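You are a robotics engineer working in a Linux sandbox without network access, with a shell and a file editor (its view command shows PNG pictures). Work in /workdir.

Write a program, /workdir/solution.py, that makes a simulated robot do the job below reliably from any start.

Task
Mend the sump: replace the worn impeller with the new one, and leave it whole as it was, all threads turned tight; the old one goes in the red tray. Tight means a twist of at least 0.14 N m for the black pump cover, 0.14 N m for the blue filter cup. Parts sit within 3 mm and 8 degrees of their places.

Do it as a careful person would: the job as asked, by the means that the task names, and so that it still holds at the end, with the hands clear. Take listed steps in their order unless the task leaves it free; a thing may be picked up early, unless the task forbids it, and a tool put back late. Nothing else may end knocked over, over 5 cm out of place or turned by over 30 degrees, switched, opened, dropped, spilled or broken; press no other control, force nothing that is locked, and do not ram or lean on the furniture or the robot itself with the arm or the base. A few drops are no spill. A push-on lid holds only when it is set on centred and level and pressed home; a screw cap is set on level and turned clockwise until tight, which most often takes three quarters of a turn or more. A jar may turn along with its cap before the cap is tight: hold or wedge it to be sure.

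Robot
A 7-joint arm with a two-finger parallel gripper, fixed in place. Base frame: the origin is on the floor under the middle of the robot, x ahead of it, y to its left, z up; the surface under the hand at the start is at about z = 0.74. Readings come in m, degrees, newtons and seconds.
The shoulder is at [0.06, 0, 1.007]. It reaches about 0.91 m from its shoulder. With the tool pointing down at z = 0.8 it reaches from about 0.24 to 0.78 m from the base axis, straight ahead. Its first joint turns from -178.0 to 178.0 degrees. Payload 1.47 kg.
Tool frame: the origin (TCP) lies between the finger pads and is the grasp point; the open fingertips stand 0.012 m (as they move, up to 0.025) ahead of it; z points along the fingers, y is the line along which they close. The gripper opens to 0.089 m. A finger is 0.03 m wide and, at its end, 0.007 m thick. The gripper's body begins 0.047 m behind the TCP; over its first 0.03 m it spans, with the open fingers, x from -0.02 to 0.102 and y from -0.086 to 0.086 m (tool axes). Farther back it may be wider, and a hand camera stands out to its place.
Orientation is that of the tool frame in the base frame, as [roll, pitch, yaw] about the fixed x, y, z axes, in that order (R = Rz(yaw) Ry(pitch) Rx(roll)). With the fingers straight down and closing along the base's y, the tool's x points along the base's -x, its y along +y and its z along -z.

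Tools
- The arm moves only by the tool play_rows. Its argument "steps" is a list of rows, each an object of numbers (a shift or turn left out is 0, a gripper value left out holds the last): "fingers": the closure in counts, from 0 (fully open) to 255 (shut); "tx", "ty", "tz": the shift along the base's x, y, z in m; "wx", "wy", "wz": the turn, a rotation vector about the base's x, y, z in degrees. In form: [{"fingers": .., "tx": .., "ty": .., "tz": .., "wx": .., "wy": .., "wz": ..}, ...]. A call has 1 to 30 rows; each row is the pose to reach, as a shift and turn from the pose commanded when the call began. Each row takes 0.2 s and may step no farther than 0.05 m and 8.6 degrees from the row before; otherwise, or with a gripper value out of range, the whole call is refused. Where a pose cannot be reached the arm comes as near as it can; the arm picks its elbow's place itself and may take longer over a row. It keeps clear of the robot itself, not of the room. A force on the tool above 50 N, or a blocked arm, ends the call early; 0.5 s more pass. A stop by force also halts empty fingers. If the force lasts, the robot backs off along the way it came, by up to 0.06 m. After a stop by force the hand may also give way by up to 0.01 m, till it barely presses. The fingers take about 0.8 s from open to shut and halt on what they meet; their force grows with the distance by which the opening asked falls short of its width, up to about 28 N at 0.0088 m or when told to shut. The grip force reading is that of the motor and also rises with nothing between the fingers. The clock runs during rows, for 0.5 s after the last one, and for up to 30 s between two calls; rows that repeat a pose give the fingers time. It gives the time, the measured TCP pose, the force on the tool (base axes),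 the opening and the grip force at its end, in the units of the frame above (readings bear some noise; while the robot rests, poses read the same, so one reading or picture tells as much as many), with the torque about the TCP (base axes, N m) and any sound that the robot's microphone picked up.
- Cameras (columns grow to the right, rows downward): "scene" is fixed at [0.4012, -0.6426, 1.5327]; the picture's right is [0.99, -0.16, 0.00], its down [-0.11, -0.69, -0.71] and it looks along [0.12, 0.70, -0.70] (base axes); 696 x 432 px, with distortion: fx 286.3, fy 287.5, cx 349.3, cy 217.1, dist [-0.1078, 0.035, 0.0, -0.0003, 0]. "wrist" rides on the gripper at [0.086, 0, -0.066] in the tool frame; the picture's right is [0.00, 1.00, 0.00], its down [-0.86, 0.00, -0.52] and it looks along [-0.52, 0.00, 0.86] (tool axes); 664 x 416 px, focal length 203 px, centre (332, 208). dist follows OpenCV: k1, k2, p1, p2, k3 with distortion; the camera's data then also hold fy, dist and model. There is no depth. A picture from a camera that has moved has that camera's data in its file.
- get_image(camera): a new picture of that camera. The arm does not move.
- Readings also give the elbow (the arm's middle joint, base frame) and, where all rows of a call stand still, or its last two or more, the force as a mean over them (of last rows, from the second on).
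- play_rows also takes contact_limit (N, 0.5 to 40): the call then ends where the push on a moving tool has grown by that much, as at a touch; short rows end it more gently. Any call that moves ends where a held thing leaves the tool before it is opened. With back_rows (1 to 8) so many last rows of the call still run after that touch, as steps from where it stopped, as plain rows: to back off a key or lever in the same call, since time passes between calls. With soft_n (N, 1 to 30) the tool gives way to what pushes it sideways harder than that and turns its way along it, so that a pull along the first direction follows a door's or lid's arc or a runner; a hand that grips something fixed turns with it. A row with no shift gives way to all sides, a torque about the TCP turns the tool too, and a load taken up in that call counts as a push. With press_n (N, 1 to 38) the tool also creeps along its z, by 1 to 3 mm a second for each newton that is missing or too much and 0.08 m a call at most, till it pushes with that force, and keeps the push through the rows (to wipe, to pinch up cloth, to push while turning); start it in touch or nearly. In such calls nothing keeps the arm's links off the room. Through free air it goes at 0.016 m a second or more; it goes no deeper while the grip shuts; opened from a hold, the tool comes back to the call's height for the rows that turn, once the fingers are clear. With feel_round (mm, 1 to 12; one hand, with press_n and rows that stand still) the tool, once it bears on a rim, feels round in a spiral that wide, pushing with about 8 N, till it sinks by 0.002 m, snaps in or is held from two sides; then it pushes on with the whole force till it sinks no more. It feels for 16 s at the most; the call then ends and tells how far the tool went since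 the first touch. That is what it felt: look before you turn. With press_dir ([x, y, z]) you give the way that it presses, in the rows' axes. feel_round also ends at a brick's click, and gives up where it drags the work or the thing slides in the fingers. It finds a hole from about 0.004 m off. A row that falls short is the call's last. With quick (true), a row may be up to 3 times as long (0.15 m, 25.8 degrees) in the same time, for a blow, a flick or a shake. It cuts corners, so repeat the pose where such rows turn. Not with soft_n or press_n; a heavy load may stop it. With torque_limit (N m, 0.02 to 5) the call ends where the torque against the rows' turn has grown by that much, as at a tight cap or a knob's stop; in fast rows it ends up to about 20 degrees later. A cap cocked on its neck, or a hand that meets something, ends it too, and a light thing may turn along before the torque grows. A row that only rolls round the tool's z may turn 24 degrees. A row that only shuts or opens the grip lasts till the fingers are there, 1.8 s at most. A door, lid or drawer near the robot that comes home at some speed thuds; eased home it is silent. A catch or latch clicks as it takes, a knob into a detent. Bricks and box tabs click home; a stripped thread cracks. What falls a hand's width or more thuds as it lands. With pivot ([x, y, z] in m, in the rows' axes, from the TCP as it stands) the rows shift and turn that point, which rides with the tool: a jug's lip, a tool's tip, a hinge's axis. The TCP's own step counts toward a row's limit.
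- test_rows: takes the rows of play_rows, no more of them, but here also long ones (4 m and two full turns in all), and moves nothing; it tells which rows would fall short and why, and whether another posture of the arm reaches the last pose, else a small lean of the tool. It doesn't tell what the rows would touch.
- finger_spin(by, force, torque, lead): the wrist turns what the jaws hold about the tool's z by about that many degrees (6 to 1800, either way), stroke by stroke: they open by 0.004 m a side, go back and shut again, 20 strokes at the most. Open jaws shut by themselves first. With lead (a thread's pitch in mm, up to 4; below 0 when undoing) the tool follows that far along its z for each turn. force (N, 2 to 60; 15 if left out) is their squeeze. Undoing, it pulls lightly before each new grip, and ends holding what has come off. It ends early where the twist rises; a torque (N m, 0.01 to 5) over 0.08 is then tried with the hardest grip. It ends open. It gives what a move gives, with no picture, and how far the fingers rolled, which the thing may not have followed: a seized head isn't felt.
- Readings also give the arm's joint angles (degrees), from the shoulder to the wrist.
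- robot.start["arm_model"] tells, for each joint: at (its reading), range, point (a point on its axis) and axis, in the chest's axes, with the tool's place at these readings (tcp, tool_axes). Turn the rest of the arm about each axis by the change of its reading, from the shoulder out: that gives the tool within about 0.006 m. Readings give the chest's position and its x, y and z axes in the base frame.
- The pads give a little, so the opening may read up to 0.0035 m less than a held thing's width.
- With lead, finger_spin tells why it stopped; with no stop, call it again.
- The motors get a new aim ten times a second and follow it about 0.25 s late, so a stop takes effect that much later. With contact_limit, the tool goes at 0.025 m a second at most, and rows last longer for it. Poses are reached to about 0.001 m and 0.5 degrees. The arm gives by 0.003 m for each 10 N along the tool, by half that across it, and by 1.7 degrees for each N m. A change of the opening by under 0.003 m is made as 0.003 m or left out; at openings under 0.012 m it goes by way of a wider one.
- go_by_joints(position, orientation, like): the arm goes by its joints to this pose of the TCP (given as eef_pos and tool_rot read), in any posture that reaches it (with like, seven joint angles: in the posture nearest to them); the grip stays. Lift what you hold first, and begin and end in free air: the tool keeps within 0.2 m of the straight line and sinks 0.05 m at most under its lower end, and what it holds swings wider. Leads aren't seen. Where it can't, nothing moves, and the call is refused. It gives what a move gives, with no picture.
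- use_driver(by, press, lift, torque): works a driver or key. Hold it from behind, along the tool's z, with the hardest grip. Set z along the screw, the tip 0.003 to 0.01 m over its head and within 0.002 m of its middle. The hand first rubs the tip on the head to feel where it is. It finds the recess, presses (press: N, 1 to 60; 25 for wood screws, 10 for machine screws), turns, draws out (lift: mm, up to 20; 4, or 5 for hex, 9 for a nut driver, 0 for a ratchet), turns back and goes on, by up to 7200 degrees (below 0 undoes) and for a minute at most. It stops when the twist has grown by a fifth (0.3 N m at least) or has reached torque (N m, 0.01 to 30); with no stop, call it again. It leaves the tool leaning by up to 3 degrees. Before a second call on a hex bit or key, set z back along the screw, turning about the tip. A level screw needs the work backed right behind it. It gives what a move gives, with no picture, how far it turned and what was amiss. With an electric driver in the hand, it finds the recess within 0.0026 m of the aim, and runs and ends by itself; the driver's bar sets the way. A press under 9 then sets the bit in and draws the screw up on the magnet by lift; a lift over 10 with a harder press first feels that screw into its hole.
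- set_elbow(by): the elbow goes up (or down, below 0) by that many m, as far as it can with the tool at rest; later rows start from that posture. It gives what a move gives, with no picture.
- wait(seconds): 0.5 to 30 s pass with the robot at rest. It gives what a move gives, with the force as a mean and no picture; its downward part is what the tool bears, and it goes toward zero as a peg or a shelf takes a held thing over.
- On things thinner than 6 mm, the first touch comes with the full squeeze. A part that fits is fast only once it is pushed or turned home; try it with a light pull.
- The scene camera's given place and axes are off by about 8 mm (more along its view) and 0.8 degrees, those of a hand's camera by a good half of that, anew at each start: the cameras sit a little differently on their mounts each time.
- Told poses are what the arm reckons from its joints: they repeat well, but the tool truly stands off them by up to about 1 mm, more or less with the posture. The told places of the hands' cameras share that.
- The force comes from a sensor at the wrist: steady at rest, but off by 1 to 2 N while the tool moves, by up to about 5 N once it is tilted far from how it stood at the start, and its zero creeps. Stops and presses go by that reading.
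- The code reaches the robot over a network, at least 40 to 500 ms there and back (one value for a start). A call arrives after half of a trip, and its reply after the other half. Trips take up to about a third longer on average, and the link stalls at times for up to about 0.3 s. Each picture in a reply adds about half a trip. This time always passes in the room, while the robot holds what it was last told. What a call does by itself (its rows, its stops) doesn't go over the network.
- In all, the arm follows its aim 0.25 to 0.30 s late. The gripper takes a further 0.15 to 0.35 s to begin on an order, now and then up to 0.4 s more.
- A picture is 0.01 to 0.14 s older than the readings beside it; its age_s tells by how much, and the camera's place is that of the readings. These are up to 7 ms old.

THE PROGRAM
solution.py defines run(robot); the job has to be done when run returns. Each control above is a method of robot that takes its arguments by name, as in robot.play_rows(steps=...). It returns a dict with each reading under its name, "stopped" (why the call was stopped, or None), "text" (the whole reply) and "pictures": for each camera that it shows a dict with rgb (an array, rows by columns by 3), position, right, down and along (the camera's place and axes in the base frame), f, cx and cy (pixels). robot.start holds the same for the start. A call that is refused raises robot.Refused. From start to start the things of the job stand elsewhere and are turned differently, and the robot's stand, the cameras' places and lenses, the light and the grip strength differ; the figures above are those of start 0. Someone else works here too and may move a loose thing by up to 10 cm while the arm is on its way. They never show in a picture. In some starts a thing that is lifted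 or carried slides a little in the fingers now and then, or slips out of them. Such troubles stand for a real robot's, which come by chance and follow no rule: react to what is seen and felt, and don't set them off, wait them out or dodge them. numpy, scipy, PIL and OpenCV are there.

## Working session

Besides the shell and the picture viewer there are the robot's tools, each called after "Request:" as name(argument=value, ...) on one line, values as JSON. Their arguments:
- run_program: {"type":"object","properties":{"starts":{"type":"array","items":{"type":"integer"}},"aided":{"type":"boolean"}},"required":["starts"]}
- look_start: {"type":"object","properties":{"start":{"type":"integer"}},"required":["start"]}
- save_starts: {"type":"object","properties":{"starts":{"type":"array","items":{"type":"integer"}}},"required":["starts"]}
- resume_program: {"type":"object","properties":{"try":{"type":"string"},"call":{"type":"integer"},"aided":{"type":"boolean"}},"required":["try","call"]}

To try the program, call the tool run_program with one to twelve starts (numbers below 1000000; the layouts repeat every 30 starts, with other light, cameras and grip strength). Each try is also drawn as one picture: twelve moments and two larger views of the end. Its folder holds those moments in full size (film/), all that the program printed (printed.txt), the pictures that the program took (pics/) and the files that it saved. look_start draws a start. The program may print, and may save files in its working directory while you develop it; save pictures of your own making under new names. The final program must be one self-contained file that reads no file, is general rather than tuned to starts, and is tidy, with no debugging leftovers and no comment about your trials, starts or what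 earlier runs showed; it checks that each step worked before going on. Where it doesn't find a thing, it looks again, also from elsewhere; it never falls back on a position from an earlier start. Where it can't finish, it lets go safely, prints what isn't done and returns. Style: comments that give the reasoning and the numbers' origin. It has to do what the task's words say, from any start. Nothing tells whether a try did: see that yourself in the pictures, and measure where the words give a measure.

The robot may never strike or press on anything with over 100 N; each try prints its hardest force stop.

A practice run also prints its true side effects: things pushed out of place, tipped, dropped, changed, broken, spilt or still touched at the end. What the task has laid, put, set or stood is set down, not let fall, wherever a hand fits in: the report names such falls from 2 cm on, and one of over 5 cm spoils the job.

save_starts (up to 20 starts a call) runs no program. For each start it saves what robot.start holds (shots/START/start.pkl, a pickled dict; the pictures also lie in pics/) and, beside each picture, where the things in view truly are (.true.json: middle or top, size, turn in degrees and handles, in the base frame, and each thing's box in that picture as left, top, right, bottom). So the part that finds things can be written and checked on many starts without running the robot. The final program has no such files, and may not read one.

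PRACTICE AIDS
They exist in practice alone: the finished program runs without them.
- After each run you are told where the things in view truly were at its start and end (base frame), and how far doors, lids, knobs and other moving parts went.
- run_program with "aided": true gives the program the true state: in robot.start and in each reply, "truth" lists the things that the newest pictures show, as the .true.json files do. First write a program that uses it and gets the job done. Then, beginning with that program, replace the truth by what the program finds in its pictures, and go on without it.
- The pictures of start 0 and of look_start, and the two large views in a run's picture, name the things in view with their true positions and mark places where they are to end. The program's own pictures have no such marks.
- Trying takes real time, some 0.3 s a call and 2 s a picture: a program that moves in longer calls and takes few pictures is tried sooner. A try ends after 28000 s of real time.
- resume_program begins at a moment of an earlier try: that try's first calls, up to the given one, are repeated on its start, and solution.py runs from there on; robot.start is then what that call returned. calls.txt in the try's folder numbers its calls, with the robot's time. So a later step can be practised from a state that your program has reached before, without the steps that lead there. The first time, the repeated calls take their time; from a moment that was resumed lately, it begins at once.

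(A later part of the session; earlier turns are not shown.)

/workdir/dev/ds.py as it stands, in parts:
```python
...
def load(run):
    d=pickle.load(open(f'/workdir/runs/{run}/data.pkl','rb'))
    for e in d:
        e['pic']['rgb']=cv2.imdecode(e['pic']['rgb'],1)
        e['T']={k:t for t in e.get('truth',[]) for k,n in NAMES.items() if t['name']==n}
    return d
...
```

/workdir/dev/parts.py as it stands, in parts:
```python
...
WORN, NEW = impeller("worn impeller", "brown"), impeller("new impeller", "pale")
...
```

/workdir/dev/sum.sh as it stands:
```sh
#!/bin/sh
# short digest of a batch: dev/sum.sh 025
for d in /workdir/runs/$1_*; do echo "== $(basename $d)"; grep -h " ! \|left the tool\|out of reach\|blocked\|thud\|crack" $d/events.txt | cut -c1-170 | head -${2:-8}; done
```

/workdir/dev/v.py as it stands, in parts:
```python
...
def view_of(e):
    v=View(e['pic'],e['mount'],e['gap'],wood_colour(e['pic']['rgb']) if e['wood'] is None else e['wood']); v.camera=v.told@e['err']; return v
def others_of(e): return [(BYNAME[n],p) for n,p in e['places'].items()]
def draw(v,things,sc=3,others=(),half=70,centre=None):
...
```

Request:
run_program(starts=[18,19,20,21,22,23,24,25,26,27,28,29], aided=true)

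```text
start 18: the program ran to its end; ended at 890 s after 458 calls; force stops 0; side effects: none; picture: runs/028_start18/film.png
truly, at the start (base frame, m): new impeller middle [0.625, -0.333, 0.752], turned 143.0 degrees; steel screen middle [0.65, -0.16, 0.821], turned -90.0 degrees; yellow bearing ring middle [0.65, -0.16, 0.85], turned -90.0 degrees; grey spray arm middle [0.65, -0.16, 0.864], turned -90.0 degrees; black pump cover middle [0.65, -0.16, 0.83], turned -90.0 degrees; blue filter cup middle [0.584, -0.16, 0.805], turned -90.0 degrees; red hub cap middle [0.65, -0.16, 0.882], turned -90.0 degrees
truly, at the end (base frame, m): steel screen middle [0.65, -0.16, 0.821], turned -90.0 degrees; grey spray arm middle [0.65, -0.16, 0.864], turned -90.0 degrees; black pump cover middle [0.65, -0.16, 0.83], turned -85.0 degrees; blue filter cup middle [0.584, -0.16, 0.805], turned -88.0 degrees; red hub cap middle [0.65, -0.16, 0.882], turned -91.0 degrees; worn impeller middle [0.76, 0.141, 0.756], turned 10.0 degrees; sump tray top [0.76, 0.14, 0.744], turned -90.0 degrees; red tray middle [0.76, 0.14, 0.752], turned -90.0 degrees; sump leaflet middle [0.84, -0.499, 0.873], turned -86.0 degrees
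black pump cover: turned by 355 degrees to 0.26 N m
blue filter cup: turned by 357 degrees to 0.26 N m
The sump is mended and whole; the worn impeller lies in the red tray.

start 19: the program ran to its end; ended at 898 s after 434 calls; force stops 0; side effects: none; picture: runs/028_start19/film.png
truly, at the start (base frame, m): new impeller middle [0.613, -0.39, 0.752], turned -44.0 degrees; steel screen middle [0.65, -0.21, 0.821], turned -90.0 degrees; grey spray arm middle [0.65, -0.21, 0.864], turned -90.0 degrees; black pump cover middle [0.65, -0.21, 0.83], turned -90.0 degrees; blue filter cup middle [0.584, -0.21, 0.805], turned -90.0 degrees; red hub cap middle [0.65, -0.21, 0.882], turned -90.0 degrees; sump tray top [0.76, 0.09, 0.744], turned -90.0 degrees
truly, at the end (base frame, m): steel screen middle [0.65, -0.21, 0.821], turned -91.0 degrees; grey spray arm middle [0.65, -0.21, 0.864], turned -90.0 degrees; black pump cover middle [0.65, -0.21, 0.83], turned -91.0 degrees; blue filter cup middle [0.584, -0.21, 0.805], turned -90.0 degrees; red hub cap middle [0.65, -0.21, 0.882], turned -90.0 degrees; worn impeller middle [0.76, 0.09, 0.756], turned 8.0 degrees; sump tray top [0.76, 0.09, 0.744], turned -90.0 degrees; sump leaflet middle [0.91, -0.468, 0.873], turned -90.0 degrees; red tray middle [0.76, 0.09, 0.752], turned -90.0 degrees
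black pump cover: turned by 363 degrees to 0.30 N m
blue filter cup: turned by 362 degrees to 0.34 N m
The sump is mended and whole; the worn impeller lies in the red tray.

start 20: the program ran to its end; ended at 882 s after 442 calls; force stops 0; side effects: none; picture: runs/028_start20/film.png
truly, at the start (base frame, m): new impeller middle [0.598, -0.456, 0.752], turned 153.0 degrees; steel screen middle [0.65, -0.26, 0.821], turned -90.0 degrees; grey spray arm middle [0.65, -0.26, 0.864], turned -90.0 degrees; black pump cover middle [0.65, -0.26, 0.83], turned -90.0 degrees; blue filter cup middle [0.584, -0.26, 0.805], turned -90.0 degrees; red hub cap middle [0.65, -0.26, 0.882], turned -90.0 degrees; sump tray top [0.76, 0.04, 0.744], turned -90.0 degrees
truly, at the end (base frame, m): steel screen middle [0.651, -0.26, 0.821], turned -90.0 degrees; yellow bearing ring middle [0.65, -0.26, 0.85], turned -90.0 degrees; grey spray arm middle [0.651, -0.26, 0.864], turned -90.0 degrees; black pump cover middle [0.65, -0.26, 0.83], turned -90.0 degrees; blue filter cup middle [0.584, -0.26, 0.805], turned -90.0 degrees; red hub cap middle [0.65, -0.26, 0.882], turned -90.0 degrees; worn impeller middle [0.76, 0.039, 0.756], turned 3.0 degrees; sump tray top [0.76, 0.04, 0.744], turned -90.0 degrees; red tray middle [0.76, 0.04, 0.752], turned -90.0 degrees
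black pump cover: turned by 362 degrees to 0.31 N m
blue filter cup: turned by 360 degrees to 0.32 N m
The sump is mended and whole; the worn impeller lies in the red tray.

start 21: the program ran to its end; ended at 898 s after 443 calls; force stops 0; side effects: none; picture: runs/028_start21/film.png
truly, at the start (base frame, m): new impeller middle [0.488, -0.371, 0.752], turned 66.0 degrees; steel screen middle [0.65, -0.26, 0.821], turned -90.0 degrees; grey spray arm middle [0.65, -0.26, 0.864], turned -90.0 degrees; black pump cover middle [0.65, -0.26, 0.83], turned -90.0 degrees; blue filter cup middle [0.584, -0.26, 0.805], turned -90.0 degrees; red hub cap middle [0.65, -0.26, 0.882], turned -90.0 degrees; sump tray top [0.76, 0.04, 0.744], turned -90.0 degrees
truly, at the end (base frame, m): steel screen middle [0.65, -0.26, 0.821], turned -91.0 degrees; grey spray arm middle [0.65, -0.261, 0.864], turned -90.0 degrees; blue filter cup middle [0.584, -0.26, 0.805], turned -90.0 degrees; red hub cap middle [0.65, -0.26, 0.882], turned -90.0 degrees; worn impeller middle [0.761, 0.04, 0.756], turned 3.0 degrees; sump tray top [0.76, 0.04, 0.744], turned -90.0 degrees; red tray middle [0.76, 0.04, 0.752], turned -90.0 degrees; sump leaflet middle [0.892, -0.572, 0.873], turned -98.0 degrees
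black pump cover: turned by 362 degrees to 0.31 N m
blue filter cup: turned by 361 degrees to 0.31 N m
The sump is mended and whole; the worn impeller lies in the red tray.

start 22: the program ran to its end; ended at 833 s after 442 calls; force stops 0; side effects: none; picture: runs/028_start22/film.png
truly, at the start (base frame, m): new impeller middle [0.525, -0.487, 0.752], turned -107.0 degrees; steel screen middle [0.65, -0.31, 0.821], turned -90.0 degrees; yellow bearing ring middle [0.65, -0.31, 0.85], turned -90.0 degrees; grey spray arm middle [0.65, -0.31, 0.864], turned -90.0 degrees; black pump cover middle [0.65, -0.31, 0.83], turned -90.0 degrees; blue filter cup middle [0.584, -0.31, 0.805], turned -90.0 degrees; red hub cap middle [0.65, -0.31, 0.882], turned -90.0 degrees; sump tray top [0.76, -0.01, 0.744], turned -90.0 degrees
truly, at the end (base frame, m): steel screen middle [0.65, -0.31, 0.821], turned -90.0 degrees; yellow bearing ring middle [0.65, -0.311, 0.85], turned -77.0 degrees; grey spray arm middle [0.65, -0.31, 0.864], turned -90.0 degrees; black pump cover middle [0.65, -0.31, 0.83], turned -88.0 degrees; blue filter cup middle [0.584, -0.31, 0.805], turned -84.0 degrees; red hub cap middle [0.65, -0.31, 0.882], turned -90.0 degrees; worn impeller middle [0.761, -0.011, 0.756], turned -1.0 degrees; sump tray top [0.76, -0.01, 0.744], turned -90.0 degrees; red tray middle [0.76, -0.01, 0.752], turned -90.0 degrees
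The yellow bearing ring left the fingers.
black pump cover: turned by 359 degrees to 0.26 N m
blue filter cup: turned by 353 degrees to 0.26 N m
The sump is mended and whole; the worn impeller lies in the red tray.

start 23: the program ran to its end; ended at 847 s after 438 calls; force stops 0; side effects: none; picture: runs/028_start23/film.png
truly, at the start (base frame, m): new impeller middle [0.485, -0.537, 0.752], turned 166.0 degrees; steel screen middle [0.65, -0.36, 0.821], turned -90.0 degrees; grey spray arm middle [0.65, -0.36, 0.864], turned -90.0 degrees; black pump cover middle [0.65, -0.36, 0.83], turned -90.0 degrees; blue filter cup middle [0.584, -0.36, 0.805], turned -90.0 degrees; red hub cap middle [0.65, -0.36, 0.882], turned -90.0 degrees; sump tray top [0.76, -0.06, 0.744], turned -90.0 degrees
truly, at the end (base frame, m): steel screen middle [0.65, -0.36, 0.821], turned -90.0 degrees; grey spray arm middle [0.65, -0.36, 0.864], turned -90.0 degrees; black pump cover middle [0.65, -0.36, 0.83], turned -91.0 degrees; blue filter cup middle [0.584, -0.36, 0.805], turned -85.0 degrees; red hub cap middle [0.65, -0.36, 0.882], turned -90.0 degrees; worn impeller middle [0.761, -0.061, 0.756], turned -5.0 degrees; sump tray top [0.76, -0.06, 0.744], turned -90.0 degrees; red tray middle [0.76, -0.06, 0.752], turned -90.0 degrees
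black pump cover: turned by 362 degrees to 0.43 N m
blue filter cup: turned by 356 degrees to 0.26 N m
The sump is mended and whole; the worn impeller lies in the red tray.

start 24: the program ran to its end; ended at 833 s after 420 calls; force stops 0; side effects: none; picture: runs/028_start24/film.png
truly, at the start (base frame, m): new impeller middle [0.566, -0.497, 0.752], turned -144.0 degrees; steel screen middle [0.65, -0.26, 0.821], turned -90.0 degrees; yellow bearing ring middle [0.65, -0.26, 0.85], turned -90.0 degrees; grey spray arm middle [0.65, -0.26, 0.864], turned -90.0 degrees; black pump cover middle [0.65, -0.26, 0.83], turned -90.0 degrees; blue filter cup middle [0.584, -0.26, 0.805], turned -90.0 degrees; red hub cap middle [0.65, -0.26, 0.882], turned -90.0 degrees; sump tray top [0.76, 0.04, 0.744], turned -90.0 degrees
truly, at the end (base frame, m): steel screen middle [0.65, -0.261, 0.821], turned -90.0 degrees; grey spray arm middle [0.65, -0.26, 0.864], turned -90.0 degrees; black pump cover middle [0.65, -0.26, 0.83], turned -86.0 degrees; blue filter cup middle [0.584, -0.26, 0.805], turned -90.0 degrees; red hub cap middle [0.65, -0.26, 0.882], turned -90.0 degrees; worn impeller middle [0.763, 0.04, 0.756], turned 4.0 degrees; sump tray top [0.76, 0.04, 0.744], turned -90.0 degrees; red tray middle [0.76, 0.04, 0.752], turned -90.0 degrees; sump leaflet middle [0.766, -0.661, 0.873], turned -99.0 degrees
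black pump cover: turned by 357 degrees to 0.26 N m
blue filter cup: turned by 359 degrees to 0.31 N m
The sump is mended and whole; the worn impeller lies in the red tray.

start 25: the program ran to its end; ended at 1894 s after 627 calls; force stops 0; side effects: none; picture: runs/028_start25/film.png
truly, at the start (base frame, m): new impeller middle [0.499, -0.407, 0.752], turned -35.0 degrees; steel screen middle [0.65, -0.26, 0.821], turned -90.0 degrees; yellow bearing ring middle [0.65, -0.26, 0.85], turned -90.0 degrees; grey spray arm middle [0.65, -0.26, 0.864], turned -90.0 degrees; black pump cover middle [0.65, -0.26, 0.83], turned -90.0 degrees; blue filter cup middle [0.584, -0.26, 0.805], turned -90.0 degrees; red hub cap middle [0.65, -0.26, 0.882], turned -90.0 degrees; sump tray top [0.76, 0.04, 0.744], turned -90.0 degrees
truly, at the end (base frame, m): steel screen middle [0.65, -0.26, 0.821], turned -90.0 degrees; grey spray arm middle [0.65, -0.261, 0.864], turned -90.0 degrees; blue filter cup middle [0.584, -0.26, 0.805], turned -91.0 degrees; red hub cap middle [0.65, -0.26, 0.882], turned -90.0 degrees; worn impeller middle [0.761, 0.031, 0.756], turned 3.0 degrees; sump tray top [0.76, 0.04, 0.744], turned -90.0 degrees; red tray middle [0.76, 0.04, 0.752], turned -90.0 degrees; sump leaflet middle [0.833, -0.635, 0.873], turned -87.0 degrees
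The black pump cover left the fingers.
Trouble: the black pump cover is not to be found.
Trouble: the black pump cover is not to be found.
Trouble: the black pump cover is not to be found.
Trouble: the black pump cover is not to be found.
black pump cover: turned by 362 degrees to 0.27 N m
blue filter cup: turned by 361 degrees to 0.50 N m
The sump is mended and whole; the worn impeller lies in the red tray.

start 26: the program ran to its end; ended at 773 s after 425 calls; force stops 0; side effects: none; picture: runs/028_start26/film.png
truly, at the start (base frame, m): new impeller middle [0.548, -0.364, 0.752], turned -91.0 degrees; steel screen middle [0.65, -0.21, 0.821], turned -90.0 degrees; yellow bearing ring middle [0.65, -0.21, 0.85], turned -90.0 degrees; grey spray arm middle [0.65, -0.21, 0.864], turned -90.0 degrees; black pump cover middle [0.65, -0.21, 0.83], turned -90.0 degrees; blue filter cup middle [0.584, -0.21, 0.805], turned -90.0 degrees; red hub cap middle [0.65, -0.21, 0.882], turned -90.0 degrees; sump tray top [0.76, 0.09, 0.744], turned -90.0 degrees
truly, at the end (base frame, m): steel screen middle [0.65, -0.211, 0.821], turned -90.0 degrees; grey spray arm middle [0.65, -0.211, 0.864], turned -90.0 degrees; blue filter cup middle [0.584, -0.21, 0.805], turned -83.0 degrees; red hub cap middle [0.65, -0.21, 0.882], turned -90.0 degrees; worn impeller middle [0.761, 0.092, 0.756], turned 7.0 degrees; sump tray top [0.76, 0.09, 0.744], turned -90.0 degrees; red tray middle [0.76, 0.09, 0.752], turned -90.0 degrees; sump leaflet middle [0.915, -0.532, 0.873], turned -89.0 degrees
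black pump cover: turned by 356 degrees to 0.26 N m
Trouble: the steel screen has moved.
blue filter cup: turned by 353 degrees to 0.26 N m
The sump is mended and whole; the worn impeller lies in the red tray.

start 27: the program ran to its end; ended at 955 s after 441 calls; force stops 0; side effects: none; picture: runs/028_start27/film.png
truly, at the start (base frame, m): new impeller middle [0.496, -0.268, 0.752], turned -174.0 degrees; steel screen middle [0.65, -0.26, 0.821], turned -90.0 degrees; yellow bearing ring middle [0.65, -0.26, 0.85], turned -90.0 degrees; grey spray arm middle [0.65, -0.26, 0.864], turned -90.0 degrees; black pump cover middle [0.65, -0.26, 0.83], turned -90.0 degrees; blue filter cup middle [0.584, -0.26, 0.805], turned -90.0 degrees; red hub cap middle [0.65, -0.26, 0.882], turned -90.0 degrees; sump tray top [0.76, 0.04, 0.744], turned -90.0 degrees
truly, at the end (base frame, m): steel screen middle [0.651, -0.26, 0.821], turned -90.0 degrees; grey spray arm middle [0.651, -0.26, 0.864], turned -90.0 degrees; black pump cover middle [0.65, -0.26, 0.83], turned -91.0 degrees; blue filter cup middle [0.584, -0.26, 0.805], turned -87.0 degrees; red hub cap middle [0.65, -0.26, 0.882], turned -90.0 degrees; worn impeller middle [0.76, 0.041, 0.756], turned 3.0 degrees; sump tray top [0.76, 0.04, 0.744], turned -90.0 degrees; red tray middle [0.76, 0.04, 0.752], turned -90.0 degrees; sump leaflet middle [0.819, -0.617, 0.873], turned -88.0 degrees
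Trouble: the fingers did not get the new impeller.
black pump cover: turned by 362 degrees to 0.37 N m
blue filter cup: turned by 357 degrees to 0.26 N m
The sump is mended and whole; the worn impeller lies in the red tray.

start 28: the program ran to its end; ended at 893 s after 444 calls; force stops 0; side effects: none; picture: runs/028_start28/film.png
truly, at the start (base frame, m): new impeller middle [0.467, -0.412, 0.752], turned 179.0 degrees; steel screen middle [0.65, -0.26, 0.821], turned -90.0 degrees; grey spray arm middle [0.65, -0.26, 0.864], turned -90.0 degrees; black pump cover middle [0.65, -0.26, 0.83], turned -90.0 degrees; blue filter cup middle [0.584, -0.26, 0.805], turned -90.0 degrees; red hub cap middle [0.65, -0.26, 0.882], turned -90.0 degrees; sump tray top [0.76, 0.04, 0.744], turned -90.0 degrees
truly, at the end (base frame, m): steel screen middle [0.65, -0.26, 0.821], turned -90.0 degrees; grey spray arm middle [0.65, -0.261, 0.864], turned -90.0 degrees; black pump cover middle [0.65, -0.26, 0.83], turned -86.0 degrees; blue filter cup middle [0.584, -0.26, 0.805], turned -86.0 degrees; red hub cap middle [0.65, -0.26, 0.882], turned -90.0 degrees; worn impeller middle [0.76, 0.04, 0.756], turned 3.0 degrees; sump tray top [0.76, 0.04, 0.744], turned -90.0 degrees; sump leaflet middle [0.893, -0.533, 0.873], turned -97.0 degrees; red tray middle [0.76, 0.04, 0.752], turned -90.0 degrees
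black pump cover: turned by 356 degrees to 0.26 N m
The blue filter cup left the fingers.
blue filter cup: turned by 356 degrees to 0.26 N m
Trouble: the yellow bearing ring has moved.
The sump is mended and whole; the worn impeller lies in the red tray.

start 29: the program ran to its end; ended at 887 s after 473 calls; force stops 0; side effects: none; picture: runs/028_start29/film.png
truly, at the start (base frame, m): new impeller middle [0.547, -0.399, 0.752], turned 177.0 degrees; steel screen middle [0.65, -0.26, 0.821], turned -90.0 degrees; yellow bearing ring middle [0.65, -0.26, 0.85], turned -90.0 degrees; grey spray arm middle [0.65, -0.26, 0.864], turned -90.0 degrees; black pump cover middle [0.65, -0.26, 0.83], turned -90.0 degrees; blue filter cup middle [0.584, -0.26, 0.805], turned -90.0 degrees; red hub cap middle [0.65, -0.26, 0.882], turned -90.0 degrees; sump tray top [0.76, 0.04, 0.744], turned -90.0 degrees
truly, at the end (base frame, m): steel screen middle [0.65, -0.261, 0.821], turned -91.0 degrees; yellow bearing ring middle [0.65, -0.26, 0.85], turned -81.0 degrees; grey spray arm middle [0.65, -0.26, 0.864], turned -90.0 degrees; black pump cover middle [0.65, -0.26, 0.83], turned -85.0 degrees; blue filter cup middle [0.584, -0.26, 0.805], turned -85.0 degrees; red hub cap middle [0.65, -0.26, 0.882], turned -90.0 degrees; worn impeller middle [0.76, 0.041, 0.756], turned 3.0 degrees; sump tray top [0.76, 0.04, 0.744], turned -90.0 degrees; sump leaflet middle [0.895, -0.509, 0.873], turned -89.0 degrees; red tray middle [0.76, 0.04, 0.752], turned -90.0 degrees
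The grey spray arm left the fingers.
The blue filter cup left the fingers.
The steel screen left the fingers.
black pump cover: turned by 356 degrees to 0.26 N m
blue filter cup: turned by 355 degrees to 0.26 N m
The yellow bearing ring left the fingers.
The sump is mended and whole; the worn impeller lies in the red tray.
```

```bash
cd /workdir; ls runs | tail -13; wc -l solution.py; grep -n "left the tool" runs/028_start25/events.txt | cut -c1-200; n=$(grep -n "left the tool" runs/028_start25/events.txt | head -1 | cut -d: -f1); sed -n "$((n-6)),$((n+24))p" runs/028_start25/events.txt | cut -c1-200
```

```text
027_start6
028_start18
028_start19
028_start20
028_start21
028_start22
028_start23
028_start24
028_start25
028_start26
028_start27
028_start28
028_start29
1210 solution.py
87:[135 324]     {} row 11: the held thing left the tool; the commanded pose is  [] [0.5265, -0.3703, 0.8969] [-1.4, -0.8, -2.7]
88:[135 324] ! park stopped in row 11: the held thing left the tool; the commanded pose is now the measured one
89:[135 324] ! take_off stopped in row 11: the held thing left the tool; the commanded pose is now the measured one
[122 290] < comes_free 0.0 
[122 290] > wind
[132 318] < wind 372.0 
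[132 318] > comes_free
[133 320] < comes_free 1.0 
[133 320] > park
[135 324]     {} row 11: the held thing left the tool; the commanded pose is  [] [0.5265, -0.3703, 0.8969] [-1.4, -0.8, -2.7]
[135 324] ! park stopped in row 11: the held thing left the tool; the commanded pose is now the measured one
[135 324] ! take_off stopped in row 11: the held thing left the tool; the commanded pose is now the measured one
[136 326] > take_off black pump cover
[144 345]   loc cover 3 sp 0.13 q 0.01 [0.5273, -0.3682, 0.7932] yaw -83.2 tilt 0.0 d [0.2, 1.8, 0.0] err [169.3, 17.8, 25.2] y -90.0 t 117 1.1s
[144 345]   loc cover 3 sp 0.003 q 0.08 [0.6485, -0.2625, 0.8307] yaw -83.2 tilt 0.0 d [-0.2, -1.3, 1.5] err [290.5, 123.5, 62.7] y -90.0 t 117 0.5s
[144 345]   loc cover 3 sp 0.13 q 0.27 [0.3987, -0.3909, 0.8155] yaw -83.4 tilt 19.1 d [-128.4, -20.8, 22.3] err [40.7, -4.9, 47.5] y -90.0 t 117 5.6s
[144 345]   loc cover 3 sp 0.05 q 0.22 [0.6024, -0.2714, 0.8484] yaw -85.7 tilt 24.4 d [-46.3, -10.2, 34.2] err [244.4, 114.6, 80.4] y -90.0 t 117 3.2s
[144 345]   loc cover 3 sp 0.13 q 0.31 [0.4235, -0.3979, 0.7992] yaw -88.5 tilt 67.3 d [-103.7, -27.9, 6.0] err [65.5, -11.9, 31.2] y -90.0 t 117 13.5s
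[144 345]   loc cover 3 sp 0.012 q 0.34 [0.4234, -0.3967, 0.8005] yaw -86.0 tilt 65.4 d [-0.1, 1.1, 1.2] err [65.4, -10.7, 32.5] y -90.0 t 117 1.0s
[148 376]   loc cover 2 sp 0.35 q 0.16 [0.3779, -0.4002, 0.7932] yaw -83.2 tilt 0.0 d [-149.2, -30.1, 0.0] err [19.9, -14.2, 25.2] y -90.0 t 117 1.5s
[148 376]   loc cover 2 sp 0.003 q 0.09 [0.6493, -0.2597, 0.83] yaw -83.2 tilt 0.0 d [0.7, 1.6, 0.8] err [291.3, 126.3, 62.0] y -90.0 t 117 0.6s
[148 376]   loc cover 2 sp 0.35 q 0.01 [0.5261, -0.3697, 0.7929] yaw -83.2 tilt 1.5 d [-1.1, 0.4, -0.3] err [168.1, 16.3, 24.9] y -90.0 t 117 10.0s
[148 376]   loc cover 2 sp 0.05 q 0.21 [0.6089, -0.2525, 0.7997] yaw -86.9 tilt 28.4 d [-39.7, 8.7, -14.5] err [250.9, 133.5, 31.7] y -90.0 t 117 2.1s
[148 376]   loc cover 2 sp 0.35 q 0.31 [0.2021, -0.0583, 0.7566] yaw -94.9 tilt 128.9 d [-325.0, 311.7, -36.6] err [-155.9, 327.7, -11.4] y -90.0 t 117 5.5s
[148 376]   loc cover 2 sp 0.012 q 0.31 [0.2023, -0.0571, 0.7567] yaw -94.9 tilt 128.9 d [0.1, 1.2, 0.1] err [-155.7, 328.9, -11.3] y -90.0 t 117 0.7s
[152 403]     {} None ["out of reach, approached as far as the arm can: row 3 (row 3: the arm would meet the robot's body; short by 0.0 m and 10.0 degrees)"] [0.202, -0.0571, 0.8998] [0.2, 0.0, 0.2]
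[154 405]     {} None ["out of reach, approached as far as the arm can: row 1 (row 1: the arm would meet the robot's body; short by 0.0 m and 4.0 degrees)"] [0.202, -0.0571, 0.8998] [0.1, 0.0, 0.1]
[155 405]   loc cover 3 sp 0.015 q 0.05 [0.2029, -0.0578, 0.7553] yaw -95.5 tilt 128.3 d [0.8, 0.4, -1.2] err [-155.1, 328.2, -12.7] y -90.0 t 117 4.2s
[155 405]   loc cover 3 sp 0.13 q 0.12 [0.1331, -0.0923, 0.7932] yaw -94.9 tilt 0.0 d [-69.0, -34.0, 0.0] err [-224.9, 293.7, 25.2] y -90.0 t 117 1.2s
[155 405]   loc cover 3 sp 0.003 q 0.00 [0.6487, -0.2612, 0.8292] yaw -94.9 tilt 0.0 d [0.0, 0.0, 0.0] err [290.7, 124.8, 61.2] y -90.0 t 117 0.2s
[155 405]   loc cover 3 sp 0.13 q 0.18 [0.1385, -0.09, 0.8108] yaw -110.9 tilt 57.0 d [-63.6, -31.7, 17.6] err [-219.5, 296.0, 42.8] y -90.0 t 117 7.8s
[155 405]   loc cover 3 sp 0.05 q 0.00 [0.6487, -0.2612, 0.8142] yaw -94.9 tilt 0.0 d [0.0, 0.0, 0.0] err [290.7, 124.8, 46.2] y -90.0 t 117 3.0s
[155 405]   loc cover 3 sp 0.13 q 0.30 [0.1186, 0.0797, 0.7663] yaw -87.7 tilt 85.8 d [-83.5, 138.0, -26.9] err [-239.4, 465.7, -1.7] y -90.0 t 117 8.6s
[155 405]   loc cover 3 sp 0.012 q 0.33 [0.1195, 0.0819, 0.7706] yaw -88.9 tilt 85.9 d [0.9, 2.2, 4.3] err [-238.5, 467.9, 2.6] y -90.0 t 117 1.2s
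```

```bash
cd /workdir; n=$(grep -n "did not get" runs/028_start27/events.txt | head -1 | cut -d: -f1); sed -n "$((n-8)),$((n+14))p" runs/028_start27/events.txt | cut -c1-200; sh dev/sum.sh 028 6 | cut -c1-140 | grep -v "^==" | wc -l
```

```text
[173 402]   loc tray 1 sp 0.015 q 0.65 [0.76, 0.0395, 0.752] yaw -90.1 tilt 0.0 d [0.2, -0.5, -0.0] err [0.0, -0.5, -0.0] y -90.0 t 0 0.8s
[175 404]   loc impeller 1 sp 0.015 q 0.54 [0.7606, 0.0404, 0.756] yaw 1.7 tilt 0.0 d [0.0, -0.3, 0.0] err [0.6, -0.6, 0.0] y 3.0 t 0 0.4s
[175 404] > put_on new impeller
[178 411]   loc impeller 1 sp 0.015 q 0.67 [0.4954, -0.2685, 0.752] yaw 6.7 tilt 0.0 d [0.5, -0.4, -0.0] err [-0.6, -0.5, -0.0] y -174.0 t 0 0.5s
[178 411] > plan_grip new impeller
[178 411] < plan_grip [ 0.4954 -0.2685  0.7785  6.7447 -0.     -0.      0.018 ] 
[180 417]   loc impeller 1 sp 0.006 q 0.62 [0.4953, -0.268, 0.752] yaw 6.4 tilt 0.0 d [-0.1, 0.5, 0.0] err [-0.7, 0.0, -0.0] y -174.0 t 0 0.9s
[184 424]   loc impeller 1 sp 0.004 q 0.02 [0.4953, -0.2684, 0.752] yaw 6.4 tilt 0.0 d [0.1, -0.4, 0.0] err [-0.7, -0.4, -1.0] y -174.0 t 0 0.4s
[185 426] ! put_on the fingers did not get the new impeller
[185 426] > put_on new impeller
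[192 441]   loc impeller 3 sp 0.13 q 0.65 [0.4955, -0.268, 0.752] yaw 6.4 tilt 0.0 d [0.2, -0.0, 0.0] err [-0.5, -0.0, 0.0] y -174.0 t 0 2.7s
[192 441] > plan_grip new impeller
[192 441] < plan_grip [  0.4955  -0.268    0.7785 -23.553    0.       0.       0.018 ] 
[194 448]   loc impeller 1 sp 0.006 q 0.62 [0.4952, -0.2679, 0.752] yaw 6.3 tilt 0.0 d [-0.2, 0.1, 0.0] err [-0.8, 0.1, 0.0] y -174.0 t 0 0.7s
[198 455]   loc impeller 1 sp 0.004 q 0.47 [0.4951, -0.2678, 0.752] yaw 5.8 tilt 0.0 d [-0.1, 0.1, -0.0] err [-0.9, 0.2, -1.0] y -174.0 t 0 0.4s
[201 462]   loc impeller 1 sp 0.01 q 0.63 [0.6502, -0.2596, 0.8129] yaw -90.3 tilt 0.5 d [0.1, 0.3, -0.4] err [0.2, 0.4, -1.1] y 91.0 t 0 0.1s
[202 464] > sinks_to
[203 468]     {'contact_limit': 3.5} row 14: touch; the commanded pose now lies on the row's line [] [0.65, -0.2596, 0.8168] [0.0, 0.7, 0.0]
[203 468] < sinks_to 1.0 left -0.0005
[204 469] > check_seat new impeller
[209 478]   loc impeller 2 sp 0.004 q 0.70 [0.6502, -0.2605, 0.7903] yaw -89.3 tilt 0.3 d [0.1, -0.5, 0.3] err [0.2, -0.5, 0.3] y 91.0 t 0 0.8s
[209 478] > put_on black pump cover
[211 484]   loc cover 1 sp 0.015 q 0.70 [0.3597, -0.4912, 0.793] yaw -90.0 tilt 0.0 d [0.4, -0.0, -0.0] err [-0.3, -0.2, -1.0] y -89.0 t 0 0.5s
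20
```

```bash
cd /workdir; cat dev/ds.py; cat > /tmp/t.py <<'EOF'
exec(open('/workdir/dev/v.py').read())
d=load('028_start27'); ims=[]
for c in (184,198):
    e=[e for e in d if e['call']==c][0]; v=view_of(e); print(e['gap'],e['pic'].get('age_s'))
    ims.append(draw(v,[(NEW,e['places']['new impeller'])],2,others_of(e),100))
d=load('028_start25')
for c in (140,148):
    e=[e for e in d if e['call']>=c][0]; v=view_of(e); ims.append(cv2.resize(np.clip(v.rgb*1.15,0,255).astype(np.uint8),(638,400)))
cv2.imwrite('/tmp/m.png',np.vstack([np.hstack([ims[0],ims[2]]),np.hstack([ims[1],ims[3]])])[...,::-1])
EOF
python3 /tmp/t.py; grep "^18[1-5] " runs/028_start27/joints.txt | cut -c1-220; grep -n "plan_grip\|> park\|left the\|^\S* \S* ! " runs/028_start25/events.txt | sed -n 14,50p | cut -c1-170
```

```text
import pickle,glob,cv2,numpy as np
NAMES=dict(cap='red hub cap',arm='grey spray arm',ring='yellow bearing ring',cup='blue filter cup',screen='steel screen',cover='black pump cover',worn='worn impeller',new='new impeller',tray='red tray',leaflet='sump leaflet')
RUNS=['020_start5','020_start7']+['021_start%d'%s for s in (0,8,9,10,11,12,13,14,15,16)]
def load(run):
    d=pickle.load(open(f'/workdir/runs/{run}/data.pkl','rb'))
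    for e in d:
        e['pic']['rgb']=cv2.imdecode(e['pic']['rgb'],1)
        e['T']={k:t for t in e.get('truth',[]) for k,n in NAMES.items() if t['name']==n}
    return d
def sheet(ims,cols,out='/tmp/m.png',sc=1):
    ims=[cv2.resize(i,None,fx=sc,fy=sc,interpolation=cv2.INTER_CUBIC) if sc!=1 else i for i in ims]
    h=max(i.shape[0] for i in ims); w=max(i.shape[1] for i in ims); W=np.zeros((h*((len(ims)+cols-1)//cols),w*cols,3),np.uint8)
    for k,i in enumerate(ims): W[(k//cols)*h:(k//cols)*h+i.shape[0],(k%cols)*w:(k%cols)*w+i.shape[1]]=i if i.ndim==3 else i[...,None]
    cv2.imwrite(out,W[...,::-1])
0.0181 0.044
0.0181 0.032
181 play_rows [-9.1, 22.2, -23.5, 118.5, 13.0, 41.6, -47.4] [0.4945, -0.2678, 0.8083] [179.9, -0.1, 6.6] [-0.4, 0.9, -0.2] [-0.13, -0.05, 0.0] 0.0359
182 play_rows [-8.7, 26.1, -23.5, 118.8, 16.5, 38.0, -49.7] [0.4949, -0.2675, 0.7787] [179.9, -0.1, 6.6] [-0.2, 0.7, -0.1] [-0.12, -0.03, 0.0] 0.0359
183 play_rows [-8.7, 26.1, -23.5, 118.8, 16.5, 38.0, -49.7] [0.4949, -0.2676, 0.7788] [179.9, -0.1, 6.6] [-0.1, 0.6, -0.3] [-0.07, -0.01, 0.0] 0.0181
185 play_rows [-8.7, 26.1, -23.5, 118.8, 16.5, 38.0, -49.7] [0.4949, -0.2675, 0.7788] [179.9, -0.1, 6.6] [-0.4, 0.9, -0.2] [-0.14, -0.06, 0.0] 0.0359
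68:[97 230] < plan_grip [  0.6486  -0.2613   0.8417 -89.9701   0.       0.       0.042 ] 
71:[103 243] > park
76:[114 273] > plan_grip black pump cover
77:[114 273] < plan_grip [  0.6491  -0.261    0.8427 -90.1537   0.       0.       0.03  ] 
86:[133 320] > park
87:[135 324]     {} row 11: the held thing left the tool; the commanded pose is  [] [0.5265, -0.3703, 0.8969] [-1.4, -0.8, -2.7]
88:[135 324] ! park stopped in row 11: the held thing left the tool; the commanded pose is now the measured one
89:[135 324] ! take_off stopped in row 11: the held thing left the tool; the commanded pose is now the measured one
130:[169 503] ! take_off the black pump cover is not to be found
168:[204 694] ! take_off the black pump cover is not to be found
205:[237 877] ! take_off the black pump cover is not to be found
243:[270 1053] ! take_off the black pump cover is not to be found
259:[288 1140] > plan_grip black pump cover
260:[288 1140] < plan_grip [   0.3482   -0.3878    0.7855 -186.5149    4.1683  -32.6102    0.03  ] 
263:[296 1167] > park
268:[310 1203] > plan_grip black pump cover
269:[310 1203] < plan_grip [   0.3827   -0.4968    0.8067 -132.981     0.        0.        0.03  ] 
272:[316 1216] > park
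279:[336 1269] > plan_grip worn impeller
280:[336 1269] < plan_grip [  0.6487  -0.261    0.8167 -90.5477   0.       0.       0.018 ] 
290:[360 1323] > plan_grip new impeller
291:[360 1323] < plan_grip [ 0.4814 -0.4694  0.7787 -6.3638  0.      0.      0.018 ] 
306:[385 1377] > plan_grip black pump cover
307:[385 1377] < plan_grip [  0.3489  -0.5206   0.8067 -90.1537   0.       0.       0.03  ] 
318:[405 1424] > plan_grip black pump cover
319:[405 1424] < plan_grip [  0.6489  -0.2611   0.8467 -90.1537   0.       0.       0.03  ] 
328:[458 1534] > plan_grip steel screen
329:[458 1534] < plan_grip [  0.5607   0.1688   0.7697 -90.2433   0.       0.       0.042 ] 
340:[481 1588] > plan_grip blue filter cup
341:[481 1588] < plan_grip [  0.4995  -0.0116   0.8097 -89.4798   0.       0.       0.012 ] 
352:[501 1631] > plan_grip blue filter cup
353:[501 1631] < plan_grip [  0.5832  -0.2604   0.8497 -91.0829   0.       0.       0.012 ] 
363:[552 1731] > plan_grip yellow bearing ring
364:[552 1731] < plan_grip [  0.6095  -0.0403   0.7662 -75.1537   0.       0.       0.036 ] 
375:[572 1775] > plan_grip grey spray arm
376:[572 1775] < plan_grip [  0.3865  -0.2618   0.7657 -95.8807   0.       0.       0.047 ] 
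388:[592 1821] > plan_grip red hub cap
```

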